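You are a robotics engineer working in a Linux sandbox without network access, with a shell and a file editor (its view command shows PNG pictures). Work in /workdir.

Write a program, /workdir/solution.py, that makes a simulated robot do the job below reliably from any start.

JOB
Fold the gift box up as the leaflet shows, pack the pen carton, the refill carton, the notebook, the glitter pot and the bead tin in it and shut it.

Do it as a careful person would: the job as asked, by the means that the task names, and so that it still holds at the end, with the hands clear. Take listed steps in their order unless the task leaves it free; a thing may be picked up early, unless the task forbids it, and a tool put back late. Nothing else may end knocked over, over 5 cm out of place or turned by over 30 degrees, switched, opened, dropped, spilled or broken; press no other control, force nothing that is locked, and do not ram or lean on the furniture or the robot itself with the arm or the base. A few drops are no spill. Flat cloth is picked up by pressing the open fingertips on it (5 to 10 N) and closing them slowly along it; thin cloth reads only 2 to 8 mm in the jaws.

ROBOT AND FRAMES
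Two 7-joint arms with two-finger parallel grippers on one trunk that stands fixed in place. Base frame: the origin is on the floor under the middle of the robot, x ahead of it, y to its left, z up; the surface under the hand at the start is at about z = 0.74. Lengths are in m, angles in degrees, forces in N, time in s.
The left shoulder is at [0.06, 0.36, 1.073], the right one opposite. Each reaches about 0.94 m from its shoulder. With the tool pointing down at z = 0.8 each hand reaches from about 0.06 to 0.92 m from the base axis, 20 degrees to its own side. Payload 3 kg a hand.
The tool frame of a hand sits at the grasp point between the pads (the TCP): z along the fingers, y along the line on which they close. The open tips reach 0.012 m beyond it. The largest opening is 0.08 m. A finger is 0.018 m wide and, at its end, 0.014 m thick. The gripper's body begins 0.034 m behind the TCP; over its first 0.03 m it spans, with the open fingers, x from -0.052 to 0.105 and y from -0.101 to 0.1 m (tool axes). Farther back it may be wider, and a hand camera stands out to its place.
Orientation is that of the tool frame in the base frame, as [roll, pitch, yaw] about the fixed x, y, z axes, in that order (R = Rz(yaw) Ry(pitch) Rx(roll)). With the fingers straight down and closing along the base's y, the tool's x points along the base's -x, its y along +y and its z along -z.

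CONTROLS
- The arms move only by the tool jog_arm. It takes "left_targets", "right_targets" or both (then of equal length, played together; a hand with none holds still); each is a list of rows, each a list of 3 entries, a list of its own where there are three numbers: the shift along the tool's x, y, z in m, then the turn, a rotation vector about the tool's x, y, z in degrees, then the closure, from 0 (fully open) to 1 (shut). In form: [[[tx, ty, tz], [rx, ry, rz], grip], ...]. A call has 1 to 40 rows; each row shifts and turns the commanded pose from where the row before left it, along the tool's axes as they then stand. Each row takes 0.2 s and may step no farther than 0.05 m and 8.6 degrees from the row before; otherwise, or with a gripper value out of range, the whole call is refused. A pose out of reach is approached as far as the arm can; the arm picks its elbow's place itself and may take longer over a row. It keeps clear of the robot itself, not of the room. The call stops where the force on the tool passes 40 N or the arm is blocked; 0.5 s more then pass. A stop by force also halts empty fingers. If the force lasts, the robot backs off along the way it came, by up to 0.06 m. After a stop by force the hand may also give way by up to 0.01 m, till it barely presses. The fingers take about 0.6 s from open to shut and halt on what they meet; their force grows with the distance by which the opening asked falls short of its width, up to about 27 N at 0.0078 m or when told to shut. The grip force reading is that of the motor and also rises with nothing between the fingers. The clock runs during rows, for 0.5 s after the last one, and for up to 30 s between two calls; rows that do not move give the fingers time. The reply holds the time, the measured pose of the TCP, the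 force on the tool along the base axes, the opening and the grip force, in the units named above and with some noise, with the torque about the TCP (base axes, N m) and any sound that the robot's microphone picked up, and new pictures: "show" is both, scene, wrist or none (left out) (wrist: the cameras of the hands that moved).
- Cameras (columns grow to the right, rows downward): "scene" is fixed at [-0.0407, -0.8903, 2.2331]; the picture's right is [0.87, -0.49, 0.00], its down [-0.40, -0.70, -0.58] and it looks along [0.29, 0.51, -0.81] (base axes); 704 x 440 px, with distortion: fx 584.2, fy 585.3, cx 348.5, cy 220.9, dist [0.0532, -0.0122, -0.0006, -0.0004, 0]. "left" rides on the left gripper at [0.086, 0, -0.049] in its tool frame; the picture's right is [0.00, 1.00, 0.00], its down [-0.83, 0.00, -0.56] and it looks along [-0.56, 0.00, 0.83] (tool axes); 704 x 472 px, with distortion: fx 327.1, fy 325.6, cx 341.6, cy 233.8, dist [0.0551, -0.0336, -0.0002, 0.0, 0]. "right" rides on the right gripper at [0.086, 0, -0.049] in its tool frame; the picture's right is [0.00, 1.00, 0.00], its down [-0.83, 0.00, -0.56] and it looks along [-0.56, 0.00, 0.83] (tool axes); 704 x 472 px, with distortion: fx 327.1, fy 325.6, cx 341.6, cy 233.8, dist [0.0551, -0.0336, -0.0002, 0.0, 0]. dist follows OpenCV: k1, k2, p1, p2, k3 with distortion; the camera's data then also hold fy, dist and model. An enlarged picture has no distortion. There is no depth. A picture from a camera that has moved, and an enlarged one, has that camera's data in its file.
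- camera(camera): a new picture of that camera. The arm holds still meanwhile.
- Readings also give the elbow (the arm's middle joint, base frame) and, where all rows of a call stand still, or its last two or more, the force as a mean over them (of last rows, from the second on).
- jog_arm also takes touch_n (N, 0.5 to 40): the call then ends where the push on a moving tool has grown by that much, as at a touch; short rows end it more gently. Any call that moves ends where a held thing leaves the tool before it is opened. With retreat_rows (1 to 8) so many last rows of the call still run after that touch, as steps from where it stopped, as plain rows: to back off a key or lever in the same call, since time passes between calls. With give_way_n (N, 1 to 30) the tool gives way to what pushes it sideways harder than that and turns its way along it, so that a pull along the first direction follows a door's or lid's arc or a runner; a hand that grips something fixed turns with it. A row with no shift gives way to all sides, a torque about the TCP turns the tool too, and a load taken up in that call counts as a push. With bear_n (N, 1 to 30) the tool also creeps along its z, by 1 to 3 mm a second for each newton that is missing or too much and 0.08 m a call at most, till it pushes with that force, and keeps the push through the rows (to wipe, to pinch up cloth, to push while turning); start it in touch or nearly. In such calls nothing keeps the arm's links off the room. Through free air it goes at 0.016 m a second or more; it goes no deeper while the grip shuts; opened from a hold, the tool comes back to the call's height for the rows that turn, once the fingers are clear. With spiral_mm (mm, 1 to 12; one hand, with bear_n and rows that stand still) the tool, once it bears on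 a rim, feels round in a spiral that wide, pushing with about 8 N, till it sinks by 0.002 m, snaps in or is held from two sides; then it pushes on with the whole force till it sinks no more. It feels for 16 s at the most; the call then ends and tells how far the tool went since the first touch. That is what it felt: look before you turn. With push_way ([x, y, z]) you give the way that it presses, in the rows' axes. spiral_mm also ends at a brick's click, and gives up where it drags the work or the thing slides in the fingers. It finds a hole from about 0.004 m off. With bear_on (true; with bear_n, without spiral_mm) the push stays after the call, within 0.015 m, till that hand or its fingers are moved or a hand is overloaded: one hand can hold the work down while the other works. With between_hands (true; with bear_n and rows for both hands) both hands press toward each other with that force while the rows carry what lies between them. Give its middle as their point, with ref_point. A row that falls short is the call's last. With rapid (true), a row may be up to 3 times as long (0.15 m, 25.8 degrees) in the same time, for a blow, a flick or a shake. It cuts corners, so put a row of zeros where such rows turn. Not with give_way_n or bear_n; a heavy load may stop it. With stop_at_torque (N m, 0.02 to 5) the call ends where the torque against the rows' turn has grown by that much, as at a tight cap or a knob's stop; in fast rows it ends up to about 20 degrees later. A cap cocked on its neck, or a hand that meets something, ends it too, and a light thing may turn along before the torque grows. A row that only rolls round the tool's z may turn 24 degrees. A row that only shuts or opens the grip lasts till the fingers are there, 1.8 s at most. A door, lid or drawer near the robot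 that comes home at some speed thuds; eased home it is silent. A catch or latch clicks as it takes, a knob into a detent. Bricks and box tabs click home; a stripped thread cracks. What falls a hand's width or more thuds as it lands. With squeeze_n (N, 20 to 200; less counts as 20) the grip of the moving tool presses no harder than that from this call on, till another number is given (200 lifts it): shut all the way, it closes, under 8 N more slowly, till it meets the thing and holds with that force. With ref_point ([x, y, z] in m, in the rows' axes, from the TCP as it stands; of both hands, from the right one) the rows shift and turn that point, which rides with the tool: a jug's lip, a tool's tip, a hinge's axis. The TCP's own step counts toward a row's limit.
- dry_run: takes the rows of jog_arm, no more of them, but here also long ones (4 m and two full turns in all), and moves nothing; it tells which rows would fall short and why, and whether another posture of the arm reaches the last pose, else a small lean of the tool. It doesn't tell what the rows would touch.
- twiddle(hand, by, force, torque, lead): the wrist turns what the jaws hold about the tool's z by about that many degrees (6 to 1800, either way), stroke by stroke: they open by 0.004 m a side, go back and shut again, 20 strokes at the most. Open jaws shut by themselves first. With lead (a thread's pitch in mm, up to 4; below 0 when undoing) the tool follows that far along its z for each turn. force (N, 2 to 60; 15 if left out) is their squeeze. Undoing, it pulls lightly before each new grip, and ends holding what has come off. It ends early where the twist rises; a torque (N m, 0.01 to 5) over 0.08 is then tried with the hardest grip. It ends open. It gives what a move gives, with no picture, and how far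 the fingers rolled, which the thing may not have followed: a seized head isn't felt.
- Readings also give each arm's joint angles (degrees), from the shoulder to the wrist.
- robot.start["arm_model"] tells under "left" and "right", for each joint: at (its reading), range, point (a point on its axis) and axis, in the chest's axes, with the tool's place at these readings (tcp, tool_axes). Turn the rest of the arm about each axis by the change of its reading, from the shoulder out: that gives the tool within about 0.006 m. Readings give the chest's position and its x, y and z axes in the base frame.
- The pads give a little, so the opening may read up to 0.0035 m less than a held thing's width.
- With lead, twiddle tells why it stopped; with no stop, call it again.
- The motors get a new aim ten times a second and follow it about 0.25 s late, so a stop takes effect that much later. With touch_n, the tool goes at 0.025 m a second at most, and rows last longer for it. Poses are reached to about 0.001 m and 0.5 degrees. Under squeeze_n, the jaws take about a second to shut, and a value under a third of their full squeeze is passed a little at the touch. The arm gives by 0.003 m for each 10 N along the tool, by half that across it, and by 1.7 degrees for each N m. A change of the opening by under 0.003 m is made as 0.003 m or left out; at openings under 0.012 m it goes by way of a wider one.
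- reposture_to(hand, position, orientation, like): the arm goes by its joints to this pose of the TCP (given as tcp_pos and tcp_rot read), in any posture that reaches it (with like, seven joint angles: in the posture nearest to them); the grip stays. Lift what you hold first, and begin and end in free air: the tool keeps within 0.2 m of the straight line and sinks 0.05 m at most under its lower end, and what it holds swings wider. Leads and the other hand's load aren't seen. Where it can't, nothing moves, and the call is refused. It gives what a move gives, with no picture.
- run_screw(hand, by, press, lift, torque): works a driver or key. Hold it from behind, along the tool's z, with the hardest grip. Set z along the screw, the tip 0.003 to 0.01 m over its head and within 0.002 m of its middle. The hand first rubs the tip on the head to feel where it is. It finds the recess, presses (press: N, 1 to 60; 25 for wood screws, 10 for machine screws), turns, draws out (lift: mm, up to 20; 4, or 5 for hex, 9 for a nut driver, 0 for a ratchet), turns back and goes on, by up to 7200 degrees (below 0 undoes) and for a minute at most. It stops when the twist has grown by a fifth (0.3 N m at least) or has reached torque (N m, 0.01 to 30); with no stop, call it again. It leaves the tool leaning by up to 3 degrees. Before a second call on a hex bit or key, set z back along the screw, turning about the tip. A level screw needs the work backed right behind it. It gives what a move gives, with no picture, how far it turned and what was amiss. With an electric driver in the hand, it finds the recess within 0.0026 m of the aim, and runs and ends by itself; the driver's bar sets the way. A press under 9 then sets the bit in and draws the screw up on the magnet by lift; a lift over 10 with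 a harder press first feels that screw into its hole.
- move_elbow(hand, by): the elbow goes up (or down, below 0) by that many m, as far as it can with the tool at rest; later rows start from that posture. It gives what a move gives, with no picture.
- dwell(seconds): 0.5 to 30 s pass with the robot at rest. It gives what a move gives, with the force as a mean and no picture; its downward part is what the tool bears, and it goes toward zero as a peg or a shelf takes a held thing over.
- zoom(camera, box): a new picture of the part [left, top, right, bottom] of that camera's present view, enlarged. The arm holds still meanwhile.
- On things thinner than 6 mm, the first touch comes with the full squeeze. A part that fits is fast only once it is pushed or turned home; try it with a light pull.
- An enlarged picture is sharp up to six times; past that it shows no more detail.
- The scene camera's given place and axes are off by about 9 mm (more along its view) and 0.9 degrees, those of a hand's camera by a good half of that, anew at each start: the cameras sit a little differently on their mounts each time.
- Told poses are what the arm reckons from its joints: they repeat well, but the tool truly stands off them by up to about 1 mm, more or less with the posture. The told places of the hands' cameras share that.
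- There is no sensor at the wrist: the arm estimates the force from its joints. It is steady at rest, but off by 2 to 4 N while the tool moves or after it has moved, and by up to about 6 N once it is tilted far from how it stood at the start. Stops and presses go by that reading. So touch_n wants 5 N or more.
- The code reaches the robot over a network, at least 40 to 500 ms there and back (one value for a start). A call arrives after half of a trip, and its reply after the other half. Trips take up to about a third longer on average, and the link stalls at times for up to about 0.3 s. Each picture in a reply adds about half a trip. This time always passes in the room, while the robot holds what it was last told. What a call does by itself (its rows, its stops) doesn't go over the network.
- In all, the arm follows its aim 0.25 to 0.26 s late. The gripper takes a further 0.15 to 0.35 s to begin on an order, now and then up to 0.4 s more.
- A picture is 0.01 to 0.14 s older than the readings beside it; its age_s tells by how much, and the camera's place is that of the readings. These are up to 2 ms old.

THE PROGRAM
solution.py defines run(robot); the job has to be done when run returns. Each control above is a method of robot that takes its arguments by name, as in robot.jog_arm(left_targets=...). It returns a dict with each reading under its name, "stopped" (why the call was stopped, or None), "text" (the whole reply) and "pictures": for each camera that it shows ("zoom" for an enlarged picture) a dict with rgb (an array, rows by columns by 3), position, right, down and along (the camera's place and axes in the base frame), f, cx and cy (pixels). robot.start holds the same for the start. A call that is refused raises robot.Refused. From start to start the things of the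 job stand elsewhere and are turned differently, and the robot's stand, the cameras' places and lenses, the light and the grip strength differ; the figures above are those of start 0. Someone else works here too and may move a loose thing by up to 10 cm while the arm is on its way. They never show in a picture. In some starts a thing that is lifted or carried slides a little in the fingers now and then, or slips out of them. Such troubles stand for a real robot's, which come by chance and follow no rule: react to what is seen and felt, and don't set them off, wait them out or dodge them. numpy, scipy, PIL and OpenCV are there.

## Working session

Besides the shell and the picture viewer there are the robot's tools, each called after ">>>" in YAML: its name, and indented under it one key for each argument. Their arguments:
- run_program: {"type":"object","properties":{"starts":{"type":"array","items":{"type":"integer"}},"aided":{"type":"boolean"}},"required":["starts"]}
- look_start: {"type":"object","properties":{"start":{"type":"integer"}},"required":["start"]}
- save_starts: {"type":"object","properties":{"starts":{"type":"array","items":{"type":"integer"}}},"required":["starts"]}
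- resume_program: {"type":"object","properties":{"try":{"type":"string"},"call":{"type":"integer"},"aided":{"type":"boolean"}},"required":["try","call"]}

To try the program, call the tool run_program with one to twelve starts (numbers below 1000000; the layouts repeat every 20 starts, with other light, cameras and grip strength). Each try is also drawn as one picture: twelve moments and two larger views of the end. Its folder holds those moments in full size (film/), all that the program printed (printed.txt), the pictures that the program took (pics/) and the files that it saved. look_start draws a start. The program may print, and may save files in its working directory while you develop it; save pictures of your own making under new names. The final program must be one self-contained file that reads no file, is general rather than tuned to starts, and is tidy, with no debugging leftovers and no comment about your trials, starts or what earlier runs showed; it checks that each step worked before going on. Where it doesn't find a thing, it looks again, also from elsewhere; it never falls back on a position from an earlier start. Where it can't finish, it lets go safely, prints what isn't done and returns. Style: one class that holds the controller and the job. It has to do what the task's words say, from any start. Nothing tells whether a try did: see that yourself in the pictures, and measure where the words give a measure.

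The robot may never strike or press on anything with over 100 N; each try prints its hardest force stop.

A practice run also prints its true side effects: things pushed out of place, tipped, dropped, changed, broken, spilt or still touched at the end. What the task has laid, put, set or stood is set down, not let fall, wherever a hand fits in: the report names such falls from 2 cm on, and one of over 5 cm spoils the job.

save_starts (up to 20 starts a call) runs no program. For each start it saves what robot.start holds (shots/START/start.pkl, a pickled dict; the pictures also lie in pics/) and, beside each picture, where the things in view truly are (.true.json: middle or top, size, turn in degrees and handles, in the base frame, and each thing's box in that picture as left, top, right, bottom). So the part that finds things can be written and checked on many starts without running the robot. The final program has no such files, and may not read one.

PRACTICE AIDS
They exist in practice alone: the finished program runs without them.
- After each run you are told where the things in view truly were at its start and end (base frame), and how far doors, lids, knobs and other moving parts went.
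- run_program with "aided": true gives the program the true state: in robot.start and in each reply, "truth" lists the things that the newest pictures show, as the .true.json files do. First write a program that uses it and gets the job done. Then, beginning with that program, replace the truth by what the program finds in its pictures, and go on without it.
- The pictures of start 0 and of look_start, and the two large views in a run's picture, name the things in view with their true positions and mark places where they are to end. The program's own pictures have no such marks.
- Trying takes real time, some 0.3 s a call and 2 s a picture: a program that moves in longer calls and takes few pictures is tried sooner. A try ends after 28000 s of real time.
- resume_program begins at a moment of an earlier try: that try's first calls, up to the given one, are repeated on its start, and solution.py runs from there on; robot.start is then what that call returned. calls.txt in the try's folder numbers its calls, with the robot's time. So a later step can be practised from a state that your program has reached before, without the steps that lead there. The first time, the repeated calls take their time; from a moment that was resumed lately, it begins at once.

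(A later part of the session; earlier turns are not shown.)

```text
truly, at the start (base frame, m): gift box middle [0.584, -0.045, 0.741], turned 148.0 degrees; pen carton middle [0.555, 0.315, 0.768], turned 116.0 degrees; gift box inside top [0.583, -0.046, 0.743], turned 148.0 degrees; refill carton middle [0.61, 0.333, 0.766], turned 119.0 degrees; notebook middle [0.71, 0.343, 0.766], turned 122.0 degrees; glitter pot middle [0.644, 0.414, 0.767], turned 118.0 degrees; bead tin middle [0.71, 0.449, 0.767], turned 118.0 degrees; gift box right back ear middle [0.422, -0.087, 0.741], turned to 0.0 degrees (shut 90.0, open 0.0); gift box right side middle [0.485, 0.016, 0.741], turned to 0.0 degrees (shut 90.0, open 0.0); gift box back wall middle [0.521, -0.148, 0.741], turned to -0.0 degrees (shut 90.0, open 0.0); gift box right lid wing middle [0.368, -0.194, 0.741], turned to 0.0 degrees (shut 90.0, open 0.0); gift box lid middle [0.46, -0.246, 0.741], turned to -0.0 degrees (shut 90.0, open 0.0); gift box right front ear middle [0.549, 0.12, 0.741], turned to -0.0 degrees (shut 90.0, open 0.0); gift box left back ear middle [0.619, -0.208, 0.741], turned to 0.0 degrees (shut 90.0, open 0.0); gift box front wall middle [0.647, 0.058, 0.741], turned to -0.0 degrees (shut 90.0, open 0.0); gift box left side middle [0.682, -0.106, 0.741], turned to -0.0 degrees (shut 90.0, open 0.0)
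truly, at the end (base frame, m): gift box middle [0.593, -0.007, 0.741], turned 159.0 degrees; gift box wall top middle [0.626, 0.081, 0.79], turned to 81.2 degrees (shut 90.0, open 0.0); gift box front wall middle [0.628, 0.084, 0.766], turned to 89.5 degrees (shut 90.0, open 0.0); gift box inner wall middle [0.625, 0.077, 0.767], turned to 97.9 degrees (shut 90.0, open 0.0); gift box lid flap middle [0.623, 0.073, 0.771], turned to 87.2 degrees (shut 90.0, open 0.0); gift box lid middle [0.591, -0.013, 0.79], turned to 92.4 degrees (shut 90.0, open 0.0); order board middle [0.648, 0.364, 0.749], turned 118.0 degrees; gift box right lid wing middle [0.511, 0.02, 0.771], turned to 90.0 degrees (shut 90.0, open 0.0); gift box right side middle [0.508, 0.026, 0.766], turned to 89.2 degrees (shut 90.0, open 0.0); gift box left lid wing middle [0.674, -0.041, 0.771], turned to 90.2 degrees (shut 90.0, open 0.0); gift box left side middle [0.679, -0.039, 0.766], turned to 89.2 degrees (shut 90.0, open 0.0); gift box back wall middle [0.559, -0.098, 0.766], turned to 87.4 degrees (shut 90.0, open 0.0); gift box leaflet middle [0.964, -0.013, 0.873], turned -89.0 degrees
truly, parts that move: gift box right back ear turns from 90 (shut) to 0 (open) degrees: 0 at the start, -23.2 to 153.4 on the way, 89.4 at the end; gift box right side turns from 90 (shut) to 0 (open) degrees: 0 at the start, 0 to 144.5 on the way, 89.2 at the end; gift box back wall turns from 90 (shut) to 0 (open) degrees: -0 at the start, -0.2 to 90.5 on the way, 87.4 at the end; gift box right lid wing turns from 90 (shut) to 0 (open) degrees: 0 at the start, 0 to 154.2 on the way, 90 at the end; gift box lid turns from 90 (shut) to 0 (open) degrees: -0 at the start, -0.2 to 92.4 on the way, 92.4 at the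 end; gift box right front ear turns from 90 (shut) to 0 (open) degrees: -0 at the start, -23.2 to 152.8 on the way, 89.6 at the end; gift box left back ear turns from 90 (shut) to 0 (open) degrees: 0 at the start, -27.5 to 153.6 on the way, 89.3 at the end; gift box front wall turns from 90 (shut) to 0 (open) degrees: -0 at the start, -0 to 90.1 on the way, 89.5 at the end
To fold the flap has failed: stopped in row 12 (left hand): the force on the tool passed its limit at 40 N (the readings are from after the stop) (forearm on the other arm); the commanded pose is now the measured one.
To fold the flap has failed: a pose of the left hand is out of reach.
To fold the flap has failed: a pose of the left hand is out of reach.
To pack the notebook has failed: stopped in row 4 (left hand): the held thing left the tool; the commanded pose is now the measured one.
The box is folded, packed and shut.
end 269 MB 731 1144 rt 1831

start 80: the program ran to its end; ended at 1288 s after 848 calls; force stops 3, the hardest at 40 N; side effects: none; picture: runs/097_start80/film.png
truly, at the start (base frame, m): gift box middle [0.577, -0.106, 0.741], turned 148.0 degrees; pen carton middle [0.563, 0.401, 0.768], turned -28.0 degrees; gift box inside top [0.576, -0.107, 0.743], turned 148.0 degrees; refill carton middle [0.529, 0.354, 0.766], turned -25.0 degrees; notebook middle [0.455, 0.287, 0.766], turned -22.0 degrees; glitter pot middle [0.549, 0.269, 0.767], turned -26.0 degrees; bead tin middle [0.517, 0.201, 0.767], turned -26.0 degrees; order board middle [0.517, 0.306, 0.749], turned -26.0 degrees; gift box right side middle [0.479, -0.044, 0.741], turned to 0.0 degrees (shut 90.0, open 0.0); gift box right front ear middle [0.544, 0.06, 0.741], turned to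 -0.0 degrees (shut 90.0, open 0.0); gift box front wall middle [0.641, -0.003, 0.741], turned to -0.0 degrees (shut 90.0, open 0.0); gift box right back ear middle [0.415, -0.146, 0.741], turned to 0.0 degrees (shut 90.0, open 0.0); gift box wall top middle [0.655, 0.02, 0.741], turned to -0.0 degrees (shut 90.0, open 0.0); gift box inner wall middle [0.67, 0.043, 0.741], turned to 0.0 degrees (shut 90.0, open 0.0); gift box back wall middle [0.512, -0.208, 0.741], turned to -0.0 degrees (shut 90.0, open 0.0); gift box left side middle [0.675, -0.167, 0.741], turned to 0.0 degrees (shut 90.0, open 0.0)
truly, at the end (base frame, m): gift box middle [0.519, -0.083, 0.741], turned 159.0 degrees; pen carton middle [0.563, 0.401, 0.768], turned -28.0 degrees; gift box inside top [0.518, -0.084, 0.743], turned 159.0 degrees; refill carton middle [0.529, 0.354, 0.766], turned -25.0 degrees; notebook middle [0.455, 0.287, 0.766], turned -22.0 degrees; glitter pot middle [0.549, 0.269, 0.767], turned -26.0 degrees; bead tin middle [0.517, 0.201, 0.767], turned -26.0 degrees; gift box lid flap middle [0.397, -0.395, 0.759], turned to 66.0 degrees (shut 90.0, open 0.0); gift box lid middle [0.433, -0.303, 0.742], turned to -0.0 degrees (shut 90.0, open 0.0); gift box wall top middle [0.553, 0.004, 0.79], turned to 85.7 degrees (shut 90.0, open 0.0); gift box right lid wing middle [0.35, -0.274, 0.76], turned to 86.5 degrees (shut 90.0, open 0.0); gift box left lid wing middle [0.513, -0.338, 0.76], turned to 89.6 degrees (shut 90.0, open 0.0); gift box front wall middle [0.554, 0.007, 0.766], turned to 89.4 degrees (shut 90.0, open 0.0); gift box inner wall middle [0.552, 0.001, 0.766], turned to 93.4 degrees (shut 90.0, open 0.0); gift box back wall middle [0.475, -0.195, 0.742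], turned to 0.0 degrees (shut 90.0, open 0.0); gift box left side middle [0.605, -0.116, 0.766], turned to 89.0 degrees (shut 90.0, open 0.0)
truly, parts that move: gift box right side turns from 90 (shut) to 0 (open) degrees: 0 at the start, 0 to 145.1 on the way, 89 at the end; gift box right front ear turns from 90 (shut) to 0 (open) degrees: -0 at the start, -24.8 to 153.5 on the way, 89.6 at the end; gift box front wall turns from 90 (shut) to 0 (open) degrees: -0 at the start, -0 to 89.5 on the way, 89.4 at the end; gift box right back ear turns from 90 (shut) to 0 (open) degrees: 0 at the start, -24.8 to 152.5 on the way, 87.3 at the end; gift box wall top turns from 90 (shut) to 0 (open) degrees: -0 at the start, -0 to 86.7 on the way, 85.7 at the end; gift box inner wall turns from 90 (shut) to 0 (open) degrees: 0 at the start, 0 to 105.2 on the way, 93.4 at the end; gift box back wall turns from 90 (shut) to 0 (open) degrees: -0 at the start, -0.2 to 0.5 on the way, 0 at the end; gift box left side turns from 90 (shut) to 0 (open) degrees: 0 at the start, 0 to 146 on the way, 89 at the end
To fold the near side has failed: stopped in row 4 (left hand): the force on the tool passed its limit at 40 N (the readings are from after the stop); the commanded pose is now the measured one.
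To fold the far side has failed: stopped in row 7 (left hand): the force on the tool passed its limit at 40 N (the readings are from after the stop); the commanded pose is now the measured one.
To fold the front wall has failed: the tabs of the inner wall do not hold.
To fold the near wing has failed: a pose of the right hand is out of reach.
To fold the near wing has failed: a pose of the right hand is out of reach.
To raise the lid has failed: a pose of the right hand is out of reach.
To raise the lid has failed: a pose of the right hand is out of reach.
To raise the lid has failed: a pose of the right hand is out of reach.
To raise the lid has failed: a pose of the right hand is out of reach.
Not done: raise the lid, pack the pen carton, pack the refill carton, pack the notebook, pack the glitter pot, pack the bead tin, check the order, shut the lid.
end 270 MB 848 1288 rt 2068

start 92: the program ran to its end; ended at 654 s after 561 calls; force stops 4, the hardest at 40 N; side effects: none; picture: runs/097_start92/film.png
truly, at the start (base frame, m): gift box middle [0.646, -0.116, 0.741], turned 158.0 degrees; pen carton middle [0.649, 0.305, 0.768], turned 91.0 degrees; gift box inside top [0.645, -0.118, 0.743], turned 158.0 degrees; refill carton middle [0.706, 0.298, 0.766], turned 94.0 degrees; notebook middle [0.801, 0.266, 0.766], turned 97.0 degrees; glitter pot middle [0.771, 0.357, 0.767], turned 93.0 degrees; bead tin middle [0.846, 0.361, 0.767], turned 93.0 degrees; gift box right side middle [0.539, -0.073, 0.741], turned to 0.0 degrees (shut 90.0, open 0.0); gift box right back ear middle [0.493, -0.184, 0.741], turned to 0.0 degrees (shut 90.0, open 0.0); gift box back wall middle [0.6, -0.228, 0.741], turned to -0.0 degrees (shut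 90.0, open 0.0); gift box right front ear middle [0.585, 0.041, 0.741], turned to -0.0 degrees (shut 90.0, open 0.0); gift box front wall middle [0.691, -0.005, 0.741], turned to -0.0 degrees (shut 90.0, open 0.0); gift box wall top middle [0.702, 0.021, 0.741], turned to -0.0 degrees (shut 90.0, open 0.0); gift box left side middle [0.753, -0.16, 0.741], turned to 0.0 degrees (shut 90.0, open 0.0); gift box right lid wing middle [0.457, -0.298, 0.741], turned to 0.0 degrees (shut 90.0, open 0.0); order board middle [0.754, 0.311, 0.749], turned 93.0 degrees
truly, at the end (base frame, m): gift box middle [0.595, -0.024, 0.741], turned 169.0 degrees; pen carton middle [0.649, 0.305, 0.768], turned 91.0 degrees; gift box inside top [0.595, -0.025, 0.743], turned 169.0 degrees; refill carton middle [0.706, 0.298, 0.766], turned 94.0 degrees; notebook middle [0.801, 0.266, 0.766], turned 97.0 degrees; glitter pot middle [0.771, 0.357, 0.767], turned 93.0 degrees; bead tin middle [0.846, 0.361, 0.767], turned 93.0 degrees; gift box wall top middle [0.613, 0.068, 0.79], turned to 87.3 degrees (shut 90.0, open 0.0); gift box inner wall middle [0.612, 0.064, 0.766], turned to 91.9 degrees (shut 90.0, open 0.0); gift box front wall middle [0.613, 0.071, 0.766], turned to 89.4 degrees (shut 90.0, open 0.0); gift box right side middle [0.505, -0.006, 0.766], turned to 89.5 degrees (shut 90.0, open 0.0); gift box left side middle [0.685, -0.041, 0.766], turned to 89.4 degrees (shut 90.0, open 0.0); gift box right front ear middle [0.551, 0.08, 0.766], turned to 89.6 degrees (shut 90.0, open 0.0); gift box left front ear middle [0.674, 0.056, 0.766], turned to 89.6 degrees (shut 90.0, open 0.0); gift box right back ear middle [0.514, -0.105, 0.766], turned to 85.5 degrees (shut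 90.0, open 0.0); gift box left back ear middle [0.641, -0.13, 0.766], turned to 84.5 degrees (shut 90.0, open 0.0)
truly, parts that move: gift box right side turns from 90 (shut) to 0 (open) degrees: 0 at the start, 0 to 144.5 on the way, 89.5 at the end; gift box right back ear turns from 90 (shut) to 0 (open) degrees: 0 at the start, -23.2 to 154.4 on the way, 85.5 at the end; gift box back wall turns from 90 (shut) to 0 (open) degrees: -0 at the start, -0.2 to 0.5 on the way, -0 at the end; gift box right front ear turns from 90 (shut) to 0 (open) degrees: -0 at the start, -23.3 to 153.7 on the way, 89.6 at the end; gift box front wall turns from 90 (shut) to 0 (open) degrees: -0 at the start, -0 to 89.5 on the way, 89.4 at the end; gift box wall top turns from 90 (shut) to 0 (open) degrees: -0 at the start, -0 to 88.7 on the way, 87.3 at the end; gift box left side turns from 90 (shut) to 0 (open) degrees: 0 at the start, 0 to 146.8 on the way, 89.4 at the end; gift box right lid wing turns from 90 (shut) to 0 (open) degrees: 0 at the start, 0 to 1.8 on the way, 1.4 at the end
To fold the back ears has failed: stopped in row 8 (left hand): the force on the tool passed its limit at 40 N (the readings are from after the stop); the commanded pose is now the measured one.
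To fold the front wall has failed: the tabs of the inner wall do not hold.
To fold the near wing has failed: stopped in row 2 (left hand): the force on the tool passed its limit at 40 N (the readings are from after the stop); the commanded pose is now the measured one.
To fold the near wing has failed: stopped in row 6 (left hand): the force on the tool passed its limit at 40 N (the readings are from after the stop); the commanded pose is now the measured one.
To fold the near wing has failed: the near wing does not stand up.
To fold the near wing has failed: stopped in row 3 (left hand): the force on the tool passed its limit at 40 N (the readings are from after the stop); the commanded pose is now the measured one.
Not done: fold the near wing, fold the flap, raise the lid, pack the pen carton, pack the refill carton, pack the notebook, pack the glitter pot, pack the bead tin, check the order, shut the lid.
end 270 MB 561 654 rt 1317
```

```bash
cd /workdir; for s in 80 92 86 91 93; do echo == $s; sed -n '/^fold the front wall/,/^fold the far wing/p' runs/097_start$s/log.txt | sed -n '5,17p' | cut -c1-130; done
```

```text
== 80
  look 403 d1.0 [-0.1  0.5 -0.4] 85 0.87 {'fw': (47, 47), 'wt': (1, 1), 'iw': (1, 1), 'nfe': (78, 83)} 
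  ! 414 ['heard: click, click']
  look 421 d2.4 [-0.8 -4.7 -0.5] 27 0.38 {'fw': (57, 89), 'wt': (12, 86), 'iw': (3, 93), 'ffe': (78, 90)} 
FAILED fold the front wall 421 the tabs of the inner wall do not hold
  back off 421
  look 426 d1.4 [-0.1 -1.1 -0.2] 394 0.92 {'fw': (58, 89), 'wt': (12, 86), 'iw': (3, 93), 'nfe': (79, 90), 'ffe': (78, 90)} 
  look 428 d0.4 [-0.  -0.8 -0.2] 520 0.97 {'fw': (86, 89), 'wt': (88, 86), 'iw': (101, 93), 'nfe': (79, 90), 'ffe': (78, 90)} 
  look 431 d0.4 [-0.4 -0.8 -0.2] 342 0.95 {'fw': (89, 89), 'wt': (83, 86), 'iw': (93, 93), 'nfe': (80, 90), 'ffe': (78, 90)} 
fold the far wing 431 677 rt 1316
== 92
  look 216 d0.6 [-1.3  0.3  0.2] 83 0.97 {'fw': (46, 46), 'wt': (0, 1), 'iw': (3, 1), 'fbe': (92, 85)} 
  ! 227 ['heard: click, click']
  look 234 d1.9 [-1.8 -3.2 -0.7] 10 0.19 {'fw': (58, 89), 'wt': (12, 88), 'iw': (3, 92), 'ns': (85, 90), 'ffe': (76, 90), 'fbe': (
FAILED fold the front wall 234 the tabs of the inner wall do not hold
  back off 234
  look 239 d2.0 [-0.4 -1.3  0.4] 389 0.93 {'fw': (58, 89), 'wt': (12, 88), 'iw': (3, 92), 'nfe': (78, 90), 'ffe': (77, 90)} 
  look 241 d0.5 [-0.1 -1.1  0.4] 448 0.95 {'fw': (85, 89), 'wt': (92, 88), 'iw': (98, 92), 'nfe': (79, 90), 'ffe': (77, 90)} 
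  look 244 d0.5 [-0.3 -1.3  0.5] 268 0.94 {'fw': (89, 89), 'wt': (86, 88), 'iw': (93, 92), 'nfe': (80, 90), 'ffe': (77, 90)} 
fold the far wing 244 348 rt 739
== 86
  look 293 d0.4 [ 0.3 -0.5 -0.4] 95 0.90 {'fw': (48, 48), 'wt': (1, 1), 'iw': (3, 1), 'fbe': (94, 88)} 
  ! 302 ['heard: click, click']
  look 309 d1.8 [-1.2 -1.4 -0.2] 77 0.83 {'fw': (87, 89), 'wt': (86, 89), 'iw': (93, 90), 'nbe': (94, 87), 'ffe': (78, 90), 'fbe':
fold the far wing 312 506 rt 1032
== 91
  look 297 d0.3 [-0.8  0.3 -0.2] 87 0.92 {'fw': (47, 47), 'wt': (1, 1), 'iw': (3, 1), 'nbe': (94, 86), 'fbe': (94, 86)} 
  ! 306 ['heard: click, click']
  look 313 d2.4 [-1.8 -0.3 -0.3] 65 0.80 {'fw': (87, 90), 'wt': (86, 82), 'iw': (93, 98), 'nbe': (94, 86), 'ffe': (78, 90), 'fbe':
fold the far wing 316 436 rt 912
== 93
  look 247 d0.6 [-0.6  0.4 -0.4] 95 0.96 {'fw': (47, 47), 'wt': (0, 1), 'iw': (2, 1), 'nbe': (92, 85), 'fbe': (92, 85)} 
  ! 256 ['heard: click, click']
  look 263 d1.4 [-2.7  0.2 -0.5] 75 0.86 {'fw': (87, 90), 'wt': (86, 82), 'iw': (93, 98), 'ns': (83, 89), 'nfe': (79, 90), 'nbe': 
fold the far wing 266 427 rt 820
```

```bash
cd /workdir; echo == 80; sed -n '/^fold the near wing/,$p' runs/097_start80/log.txt | grep -E '^[a-z]|!|place' | cut -c1-190 | head -16; echo == 93;  sed -n '/^fold the flap/,/^raise/p' runs/097_start93/log.txt | cut -c1-190 | grep -E '^[a-z]|!|place'; echo == 92; sed -n '/^fold the near wing/,$p' runs/097_start92/log.txt | cut -c1-150 | grep -E "^[a-z]|!|place|nwing" | head -24
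```

```text
== 80
fold the near wing 602 893 rt 1639
  place near wing [ 530.7 -115.6  -29.1] [77.] -> [ 523.8 -105.1  -25.4] [66.6]
  ! 642 ['right hand out of reach, approached as far as the arm can: row 6 (row 6: joint 4 at its end (1 is at the shoulder); short by 0.006 m and 1.0 degrees)']
  ! 643 ['right hand out of reach, approached as far as the arm can: row 2 (row 2: joint 4 at its end (1 is at the shoulder); short by 0.015 m and 0.0 degrees)']
  place near wing [ 522.4 -102.7  -25.7] [69.7] -> [525.2 -94.2 -23.4] [53.]
  ! 686 ['right hand out of reach, approached as far as the arm can: row 12 (row 12: the arm would meet the other arm; short by 0.015 m and 0.0 degrees)']
  ! 687 ['right hand out of reach, approached as far as the arm can: row 6 (row 6: joint 4 at its end (1 is at the shoulder); short by 0.007 m and 0.0 degrees)']
  place near wing [523.1 -91.8 -23.8] [57.8] -> [525.1 -89.9 -22.1] [46.3]
fold the flap 770 1161 rt 1935
raise the lid 811 1222 rt 2009
  place lid [522.5 -85.1 -21.4] [0.] -> [522.5 -85.1 -21.4] [0.]
  ! 822 ['right hand out of reach, approached as far as the arm can: row 3 (row 3: joint 6, 7 at its end (1 is at the shoulder); short by 0.005 m and 1.0 degrees)']
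  ! 824 ['right hand out of reach, approached as far as the arm can: row 1 (row 1: joint 6, 7 at its end (1 is at the shoulder); short by 0.008 m and 0.0 degrees)']
  ! 826 ['right hand out of reach, approached as far as the arm can: row 1 (row 1: joint 6, 7 at its end (1 is at the shoulder); short by 0.01 m and 1.0 degrees)']
  ! 827 ['right hand out of reach, approached as far as the arm can: row 1 (row 1: joint 6, 7 at its end (1 is at the shoulder); short by 0.007 m and 0.0 degrees)']
  place lid [520.3 -83.  -21.4] [0.] -> [520.3 -83.  -21.4] [0.]
== 93
fold the flap 437 675 rt 1220
  ! 504 ['stopped in row 12 (left hand): the force on the tool passed its limit at 40 N (the readings are from after the stop) (forearm on the other arm); the commanded pose is now']
  ! 505 ['stopped in row 3 (left hand): the arm was blocked (arm near the other arm); the commanded pose is now the measured one']
  ! 506 ['left hand out of reach, approached as far as the arm can: row 1 (row 1: the arm would meet the other arm; short by 0.026 m and 0.0 degrees)']
  ! 507 ['left hand out of reach, approached as far as the arm can: row 1 (row 1: the arm would meet the other arm; short by 0.005 m and 0.0 degrees)']
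  ! 508 ['left hand out of reach, approached as far as the arm can: row 1 (row 1: the arm would meet the other arm; short by 0.048 m and 0.0 degrees)']
  ! 509 ['right hand out of reach, approached as far as the arm can: row 3 (row 3: the arm would meet the other arm; short by 0.008 m and 0.0 degrees)']
raise the lid 574 842 rt 1487
== 92
fold the near wing 295 400 rt 843
  ! 306 ['stopped in row 2 (left hand): the force on the tool passed its limit at 40 N (the readings are from after the stop); the commanded pose is n
  look 313 d0.2 [-0.2 -1.2 -0.1] 439 0.95 {'iw': (97, 92), 'nwing': (1, 0)} 
  ! 321 ['stopped in row 6 (left hand): the force on the tool passed its limit at 40 N (the readings are from after the stop); the commanded pose is n
  look 328 d0.2 [ 0.5 -0.9 -0.2] 392 0.91 {'iw': (99, 92)} {'nwing': 1}
  place near wing [600.3 -48.  -15.2] [29.5] -> [596.9 -27.6 -11. ] [13.8]
  look 384 d0.2 [-0.7 -0.9 -0.1] 90 0.96 {'nwing': (1, 2), 'fbe': (93, 85)} 
  look 404 d0.3 [-0.7 -1.  -0.1] 91 0.98 {'nwing': (1, 1), 'fbe': (93, 85)} 
  look 424 d0.3 [-1.  -0.9  0. ] 87 0.93 {'nwing': (1, 2), 'fbe': (93, 85)} 
  look 444 d0.2 [-1.1 -0.9  0. ] 90 0.96 {'nwing': (1, 2), 'fbe': (93, 85)} 
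  look 464 d0.2 [-1.1 -0.8  0.1] 91 0.96 {'nwing': (2, 2), 'fbe': (93, 85)} 
  look 484 d0.4 [-0.9 -0.9  0. ] 89 0.96 {'nwing': (1, 2), 'fbe': (93, 84)} 
  look 504 d0.6 [-0.9 -1.2 -0.1] 88 0.95 {'nwing': (1, 2), 'fbe': (93, 84)} 
  look 524 d0.2 [-1.  -0.8  0. ] 91 0.96 {'nwing': (1, 2), 'fbe': (93, 84)} 
  look 544 d0.2 [-1.  -0.9  0. ] 93 0.98 {'nwing': (1, 2), 'fbe': (93, 84)} 
  look 551 d0.1 [ 0.1 -0.8 -0.3] 443 0.95 {'wt': (93, 87), 'iw': (99, 92), 'nfe': (84, 90), 'nwing': (2, 1), 'ffe': (82, 90)} 
  ! 559 ['stopped in row 3 (left hand): the force on the tool passed its limit at 40 N (the readings are from after the stop); the commanded pose is n
end 270 MB 561 654 rt 1317
```

```bash
cd /workdir; wc -l src/*.py; cat src/a_head.py src/b_move.py
```

```text
  198 src/a_head.py
  203 src/b_move.py
  234 src/c_see.py
   73 src/d_find.py
  381 src/e_job.py
  180 src/f_pack.py
  132 src/g_shut.py
 1401 total
"""Fold the gift box, pack the order in it and shut it.

Lengths are in mm, heights count from the table top and angles are in degrees. The box frame lies under the middle
of the box's floor: X points to the side that is far from the robot, Y to the front wall and away from the lid.
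"""
from collections import namedtuple
from contextlib import suppress
from functools import partial
from types import SimpleNamespace

import cv2
import numpy as np
from scipy.spatial.transform import Rotation

TABLE = 740.0
HALF = 1.45  # half the card's thickness
UP = np.array([0.0, 0.0, 1.0])
TIPS = (0, 0, 12)  # the finger tips in the tool frame
HAND_HULL = np.array([[(-55, -104, -130), (34, 104, -32)], [(-60, -50, -330), (108, 50, -28)],
                      [(-11, -62, -34), (11, 62, 13)]])  # body, wrist with camera, fingers
HANDS = ('left', 'right')
SIGN = {'left': 1, 'right': -1}
OTHER = {'left': 'right', 'right': 'left'}
SHOULDER = {'left': np.array([60.0, 360.0]), 'right': np.array([60.0, -360.0])}
SIDE = {-1: 'near', 1: 'far'}
END = {-1: 'back', 1: 'front'}

# name: (length, width, height), hues of its rim (None: grey), its place in the box and the bearing of the camera there
ITEMS = {
    'pen carton': ((148, 24, 20), (250, 305), (-47, -2, 90)),
    'refill carton': ((118, 22, 17), (195, 235), (48, -2, 90)),
    'notebook': ((76, 54, 17), (110, 175), (0, -38, 180)),
    'glitter pot': ((35, 35, 19), (22, 68), (-25, 36, 180)),
    'bead tin': ((41, 41, 19), None, (25, 35, 180)),
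}
SURE = (0.95, 1.15)  # the score from which a coloured and a grey item count as found
GRIP = 7  # height of the finger tips over the bottom of a held item
CARRY = 70  # height of the finger tips while they carry
ASIDE = 18  # how far the cartons are pushed on toward the sides, where the fingers could not set them
BOARD = (280, 190, 18)
LEAFLET = (420, 134, 265)  # width of its face, how far that leans back, height

# What each stage needs, in the box frame: places that the wrists go to, points that have to be before the leaflet,
# points that have to be off the board and points that have to be on the table.
Room = namedtuple('Room', 'left right before off on')
FLOOR = [(-80, -85), (-80, 85)]
FRONT = [(-140, 158), (-88, 205), (0, 205), (88, 205), (140, 158)]
TRAY = [(-100, 105), (0, 105), (100, 105)]
ROOM = {
    'near side': Room([(-100, 70), (-20, 80)], [(-60, -150)], [(145, 155), (145, -100), (135, -310)], FRONT,
                      FLOOR + [(-155, 70)]),
    'far side': Room([(22, 140), (-16, 66)], [(102, -66), (20, -66)], [(200, -130), (200, 0), (145, 155), (135, -310)],
                     FRONT, FLOOR),
    'tray': Room([(0, 70), (85, 170), (0, 300)], [(0, -70), (-85, -170), (85, -170)],
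                 [(165, -150), (165, 150), (135, -310)], FRONT + [(-110, 245), (0, 260), (110, 245)], FLOOR),
    'far wing': Room([(10, -97), (-16, -131)], [(86, -290), (15, -290)], [(190, -340), (190, -240), (110, 100)],
                     TRAY, FLOOR + [(-60, -290)]),
    'near wing': Room([(-10, -97), (16, -131)], [(-86, -290), (0, -345), (0, -410)], [(110, -330), (110, 100)],
                      TRAY, FLOOR + [(-140, -300), (-20, -375)]),
    'lid': Room([(95, 0), (0, -38), (0, 230)], [(0, -330), (0, -440), (0, -100)], [(175, -50), (175, 50), (110, -330)],
                TRAY + [(0, 150)], FLOOR),
}

# The ways in which the panels beyond the front wall and the back wall may stand: flat, sprung back, or in place.
LATCHED = {'front wall': 89.5, 'wall top': 86, 'inner wall': 93}
CURLS = [{'wall top': top, 'inner wall': inner} for top, inner in (
    (1.4, 1.4), (12, 3), (25, 10), (28, 24), (50, 5), (53, 20), (53, 40), (50, 62))] + [LATCHED]
LIDS = [{'lid': fold} for fold in (0, 9, 20, 35, 47, 60, 75, 84, 92)]

Pose = namedtuple('Pose', 'position axes opening')
Pad = namedtuple('Pad', 'hand crease outward camera')


class Failed(Exception):
    """A move was stopped, or a step did not work."""


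def vec(*values):
    return np.array(values, float)


def along(angle):
    return vec(np.cos(np.radians(angle)), np.sin(np.radians(angle)))


def across(angle):
    return along(angle + 90)


def bearing(way):
    return np.degrees(np.arctan2(way[1], way[0]))


def unit(vectors):
    return vectors / np.maximum(np.linalg.norm(vectors, axis=-1, keepdims=True), 1e-9)


def turn(rotvec):
    return Rotation.from_rotvec(rotvec, degrees=True).as_matrix()


def spin(yaw):
    return turn(UP * yaw)


def wrap(angle, period=360):
    return (angle + period / 2) % period - period / 2


def placed(points, pose):
    """Points of a thing that stands at pose (x, y, yaw), in the frame that the pose is given in."""
    return np.asarray(points, float) @ spin(pose[2]).T + vec(pose[0], pose[1], 0)


def tool(camera, lean=(0, 0)):
    """Axes of a hand that points down, its camera to one side and its top leaning by so many degrees to X and Y."""
    x = unit(vec(*camera[:2], 0))
    return turn(vec(-lean[1], lean[0], 0)) @ np.stack([x, np.cross(-UP, x), -UP], 1)


def on_card(*links, off=-HALF):
    """The end of a chain of panels (length, fold), on its outer face: outward from the first crease, and height."""
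    point, angle = vec(0, HALF), 0
    for length, fold in links:
        angle += fold
        point = point + length * along(angle)
    return point + off * across(angle)


def dots(corners, step):
    """Points along the outline of a convex shape, the outward normal at each and the number of its edge."""
    corners = np.asarray(corners, float)
    points, normals, numbers = [], [], []
    for i, (a, b) in enumerate(zip(corners, np.roll(corners, -1, 0))):
        normal = unit(vec(b[1] - a[1], a[0] - b[0], 0))
        normal *= np.sign(normal[:2] @ (a - corners.mean(0)))
        count = max(1, round(np.linalg.norm(b - a) / step))
        points += [(*(a + (b - a) * (k + 0.5) / count), 0) for k in range(count)]
        normals += [normal] * count
        numbers += [i] * count
    return np.array(points), np.array(normals), np.array(numbers)


def oblong(length, width):
    return [(-length / 2, -width / 2), (length / 2, -width / 2), (length / 2, width / 2), (-length / 2, width / 2)]


def outside(points, pose, size):
    """How far points lie outside an oblong that stands at pose (x, y, yaw)."""
    beyond = abs(((points - vec(*pose[:2], 0)) @ spin(pose[2]))[..., :2]) - vec(*size[:2]) / 2
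    return np.linalg.norm(np.maximum(beyond, 0), axis=-1) + np.minimum(beyond.max(-1), 0)


def family(name):
    """A panel and all that hang on it."""
    return [name] + [kin for child, panel in PANELS.items() if panel.parent == name for kin in family(child)]


def blank():
    """The panels of the flat card. The first edge of each is the crease that joins it to its parent."""
    def strip(y0, y1, x0, x1):
        return [(-x0, y0), (x0, y0), (x1, y1), (-x1, y1)]

    shapes = {
        'floor': (None, strip(-96.5, 96.5, 91.5, 91.5)),
        'front wall': ('floor', strip(96.5, 144.7, 91.5, 91.5)),
        'wall top': ('front wall', strip(144.7, 151.2, 88.5, 88.5)),
        'inner wall': ('wall top', strip(151.2, 197.4, 88.5, 86)),
        'back wall': ('floor', strip(-96.5, -144.5, 91.5, 91.5)),
        'lid': ('back wall', strip(-144.5, -327.6, 87, 87)),
        'flap': ('lid', strip(-327.6, -366.8, 82.2, 70.3)),
    }
    for sx, side in SIDE.items():
        for name, parent, corners in (
                ('side', 'floor', [(91.5, -93.3), (91.5, 93.3), (139, 93.3), (139, -93.3)]),
                ('front ear', f'{side} side', [(94, 93.3), (137.5, 93.3), (137.5, 132.9), (127, 152.9), (94, 152.9)]),
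                ('back ear', f'{side} side', [(94, -93.3), (137.5, -93.3), (137.5, -128.8), (127, -148.8), (94, -148.8)]),
                ('wing', 'lid', [(87, -149.3), (87, -320.5), (126.5, -304.8), (126.5, -193.6), (118.7, -179.1),
                                 (110.3, -166.1), (104, -158.8), (96, -153.1)])):
            shapes[f'{side} {name}'] = (parent, [(sx * x, y) for x, y in corners])
    panels = {}
    for name, (parent, corners) in shapes.items():
        points, normals, numbers = dots(corners, 7)
        first = np.unique(numbers, return_index=True)[1]
        panels[name] = SimpleNamespace(
            parent=parent, points=points, normals=normals, crease=numbers == 0, hinge=points[0],
            axis=np.cross(-normals[0], UP), sides=normals[first], limits=(points * normals)[first].sum(1))
    edge = panels['inner wall'].points
    edge[(edge[:, 1] > 197) & (abs(abs(edge[:, 0]) - 50) < 17), 1] += 2.7  # the two tabs
    for panel in panels.values():
        if panel.parent:
            parent = panels[panel.parent]
            parent.crease |= abs((parent.points - panel.hinge) @ panel.normals[0]) < 0.1
    return panels


PANELS = blank()
SLOTS = [np.concatenate(part) for part in zip(*(dots(np.add(oblong(36.5, 4.6), (x, 90.2)), 3) for x in (-50, 50)))]


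class GiftBox:
    """Drives the two arms, keeps track of the card and its folds, and does the job."""

    def __init__(self, robot):
        self.robot, self.now = robot, dict(robot.start)
        self.aim = {hand: Pose(*self.measured(hand), min(self.width(hand), 80)) for hand in HANDS}
        self.mount = {hand: np.zeros(6) for hand in HANDS}
        self.angle = dict.fromkeys(PANELS, 0.0)
        self.box = vec(500, -130, 0)
        self.white = np.ones(3, np.float32)
        self.items = {}
        self.board = self.leaflet = self.table_edge = self.held = self.in_hand = None

    # ---------------------------------------------------------------- readings

    def call(self, control, **arguments):
        try:
            reply = getattr(self.robot, control)(**arguments)
        except self.robot.Refused as refusal:
            raise Failed(f'{control} was refused: {refusal}') from refusal
        self.now.update(reply)
        return reply

    def measured(self, hand):
        axes = Rotation.from_euler('xyz', self.now[f'{hand}_tcp_rot'], degrees=True).as_matrix()
        return 1000 * vec(*self.now[f'{hand}_tcp_pos']) - TABLE * UP, axes

    def width(self, hand):
        return 1000 * self.now[f'{hand}_width']

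    def force(self, hand):
        return vec(*self.now[f'{hand}_wrist_force']) @ spin(self.box[2])

    def in_box(self, points):
        return (points - vec(*self.box[:2], 0)) @ spin(self.box[2])

    def place_of(self, hand, point=TIPS):
        position, axes = self.measured(hand)
        return self.in_box(position + axes @ point)

    def jacobian(self, hand):
        model = self.robot.start['arm_model'][hand]
        points, axes = np.array([*model['point'], model['tcp']]), np.array(model['axis'])
        for i, change in enumerate(np.subtract(self.now[f'{hand}_joint angles'], model['at'])):
            rotation = turn(axes[i] * change)
            points[i + 1:] = (points[i + 1:] - points[i]) @ rotation.T + points[i]
            axes[i + 1:] = axes[i + 1:] @ rotation.T
        return np.vstack([np.cross(axes, points[7] - points[:7]).T, axes.T])

    # ---------------------------------------------------------------- moving

    def pose(self, hand, place, axes, point=TIPS, opening=None, push=None):
        """The pose that brings a point of the tool to a place in the box frame, allowing for the give under a push."""
        axes = spin(self.box[2]) @ axes
        position = placed(place, self.box) - axes @ point
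        if push is not None:
            force, jacobian = spin(self.box[2]) @ push, self.jacobian(hand)
            torque = np.cross(axes @ point, force) / 1000
            give = jacobian @ (vec(0.5, 0.5, 0.5, 0.5, 1.4, 1.4, 1.4) * (np.r_[force, torque] @ jacobian))
            position = position + give[:3] + axes @ (vec(0.145, 0.145, 0.29) * (force @ axes))
            axes = turn(np.degrees(give[3:] / 1000) + 1.7 * torque) @ axes
        return Pose(position, axes, opening)

    def rows(self, hand, way, speed, rate):
        """Rows for jog_arm that lead through the poses of a way, at so many mm and degrees a second at the most."""
        rows = []
        for position, axes, opening in way:
            start = self.aim[hand]
            rotvec = Rotation.from_matrix(start.axes.T @ axes).as_rotvec(degrees=True)
            seconds = max(np.linalg.norm(position - start.position) / speed, np.linalg.norm(rotvec) / rate)
            count = max(1, int(np.ceil(seconds / 0.2 - 1e-6)))
            self.aim[hand] = Pose(position, axes, start.opening if opening is None else opening)
            grip = float(np.clip(1 - self.aim[hand].opening / 80, 0, 1))
            for k in range(count):
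                shift = (position - start.position) @ start.axes @ turn(rotvec * k / count) / count / 1000
                rows.append([shift.tolist(), (rotvec / count).tolist(), grip])
        return rows

    def move(self, hand, way, speed=200, rate=40, other_way=None, **options):
        """Move a hand, or both, through the poses of a way."""
        ways = {hand: way, OTHER[hand]: other_way} if other_way else {hand: way}
        rows = {hand: self.rows(hand, way, speed, rate) for hand, way in ways.items()}
        count = max(map(len, rows.values()))
        for mine in rows.values():
            mine += [[[0, 0, 0], [0, 0, 0], mine[-1][2]]] * (count - len(mine))
        for first in range(0, count, 40):
            reply = self.call('jog_arm', **{f'{h}_targets': rows[h][first:first + 40] for h in rows}, **options)
            short = 'out of reach' in reply['text']
            if reply['stopped'] or short:
                for halted in HANDS if reply['stopped'] else rows:
                    self.aim[halted] = Pose(*self.measured(halted), self.aim[halted].opening)
                raise Failed(reply['stopped'] or f'a pose of the {hand} hand is out of reach')

    def feel(self, hand, way, speed, **options):
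        """Move as far as it goes: a stop is no failure here."""
        with suppress(Failed):
            self.move(hand, way, speed, **options)

    def shifted(self, hand, shift, opening=None):
        return Pose(self.aim[hand].position + shift, self.aim[hand].axes, opening)

    @staticmethod
    def backed(pose, distance):
        """A pose moved on the level toward the side of its camera."""
        return pose._replace(position=pose.position + distance * unit(pose.axes[:, 0] * (1, 1, 0)))

    @staticmethod
    def wrist_turn(hand, position, axes):
        """The tool's tilt, and the bearing of its camera, counted on the way round that the last joint can go."""
        pivot = np.cross(UP, -axes[:, 2])
        tilt = unit(pivot) * np.degrees(np.arctan2(np.linalg.norm(pivot), -axes[2, 2]))
        middle = bearing(position[:2] - SHOULDER[hand]) + 180 - 45 * SIGN[hand]
        return tilt, middle + wrap(bearing(turn(-tilt) @ axes[:, 0]) - middle)

    def travel(self, hand, goal, height=95, speed=250):
        """Go up to a height, across, and down to a pose in free air."""
        start = self.aim[hand]
        (tilt0, yaw0), (tilt1, yaw1) = (self.wrist_turn(hand, *pose[:2]) for pose in (start, goal))
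        top0, top1 = (vec(*pose.position[:2], max(pose.position[2], height)) for pose in (start, goal))
        count = 1 + int(max(np.linalg.norm(top1 - top0) / (0.18 * speed),
                            np.hypot(yaw1 - yaw0, np.linalg.norm(tilt1 - tilt0)) / 8))
        way = [Pose(top0, start.axes, None)]
        for k in [*np.arange(1, count + 1) / count, 1]:
            axes = turn(tilt0 + k * (tilt1 - tilt0)) @ tool(along(yaw0 + k * (yaw1 - yaw0)))
            way.append(Pose(top0 + k * (top1 - top0), axes, goal.opening))
        for above in (60, 45, 30, 15, 0):
            if above <= top1[2] - goal.position[2]:
                way.append(goal._replace(position=goal.position + above * UP))
        self.move(hand, way, speed, 42)

    def settle(self, hand):
        """In free air, take the measured pose for the commanded one where a stop has set them apart."""
        position, axes = self.measured(hand)
        aim = self.aim[hand]
        if np.linalg.norm(position - aim.position) > 2.5 or np.linalg.norm(axes - aim.axes) > 0.035:
            self.aim[hand] = Pose(position, axes, aim.opening)

    def wait(self, seconds):
        self.call('dwell', seconds=seconds)

    def rest(self, hand, y=190):
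        """Hover beside the tray, with the camera on it. The right hand goes over the lid, once that is up."""
        sign = SIGN[hand]
        goal = self.pose(hand, (0, sign * y, 110), tool((0, sign), (0, 10 * sign)), opening=80)
        if np.linalg.norm(goal.position - self.aim[hand].position) > 4:
            self.travel(hand, goal, 260 if hand == 'right' and self.angle['back wall'] > 15 else 95)

    def park(self, hand):
        self.travel(hand, Pose(vec(500, 370 * SIGN[hand] - 70, 300), tool((-1, 0)), None), 200)

    def hold(self, hand, spot, lean=0, push=31):
        """Press the card on the table with the open finger tips, after a last look from just above it."""
        if self.held == (hand, spot):
            return
        last, before = self.held or (hand, (np.inf, np.inf))
        height = 25 if np.linalg.norm(np.subtract(spot, before)) < 45 else 95
        self.let_go()
        if last != hand:
            self.rest(last)
        axes, point = tool((0, SIGN[hand]), (0, lean * SIGN[hand])), (9 * (lean > 0), 0, 12)

        def at(z, force=0):
            return self.pose(hand, (*spot, z), axes, point, 80, -force * UP)

        for _ in range(3):
            self.travel(hand, at(25), height)
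            if self.look() < 8:
                break
        idle = self.force(hand)[2]
        self.held = hand, spot
        self.move(hand, [at(12)], 60)
        self.move(hand, [at(3.2), at(3.2, 0.8 * push)], 20)
        self.move(hand, [at(3.2, 1.8 * push - (self.force(hand)[2] - idle))], 20)
        if self.force(hand)[2] - idle < 0.6 * push:
            raise Failed('the hand does not bear on the card')

    def let_go(self):
        if self.held:
            hand, self.held = self.held[0], None
            position, axes = self.measured(hand)
            self.move(hand, [Pose(position + 10 * UP, axes, None)], 30)

    def at(self, pad, spot, push=None, opening=80, x=0, y=None, lean=0, pitch=0, yaw=0):
        """The pose that brings the tip of the outer pad to a spot (outward from a crease, height), pushing so hard.

        x and y name another point of the tips, toward the camera and outward. lean tilts the top of the hand outward,
        pitch lowers the camera and yaw brings it inward.
        """
        outward, camera = vec(*pad.outward, 0), vec(*pad.camera, 0)
        axes = turn(np.cross(outward, camera) * yaw) @ turn(np.cross(UP, camera) * pitch) @ tool(camera, outward * lean)
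        place = vec(*pad.crease, spot[1]) + outward * spot[0] + camera * x
        push = None if push is None else outward * push[0] + UP * push[1]
        return self.pose(pad.hand, place, axes, self.pad_point(pad, x, opening / 2 if y is None else y), opening, push)

    @staticmethod
    def pad_point(pad, x, y):
        return vec(x, y * np.sign(tool(pad.camera)[:2, 1] @ pad.outward), TIPS[2])

    def pad_spot(self, pad, x, y):
        place = self.place_of(pad.hand, self.pad_point(pad, x, y))
        return vec((place[:2] - pad.crease) @ pad.outward, place[2])
```

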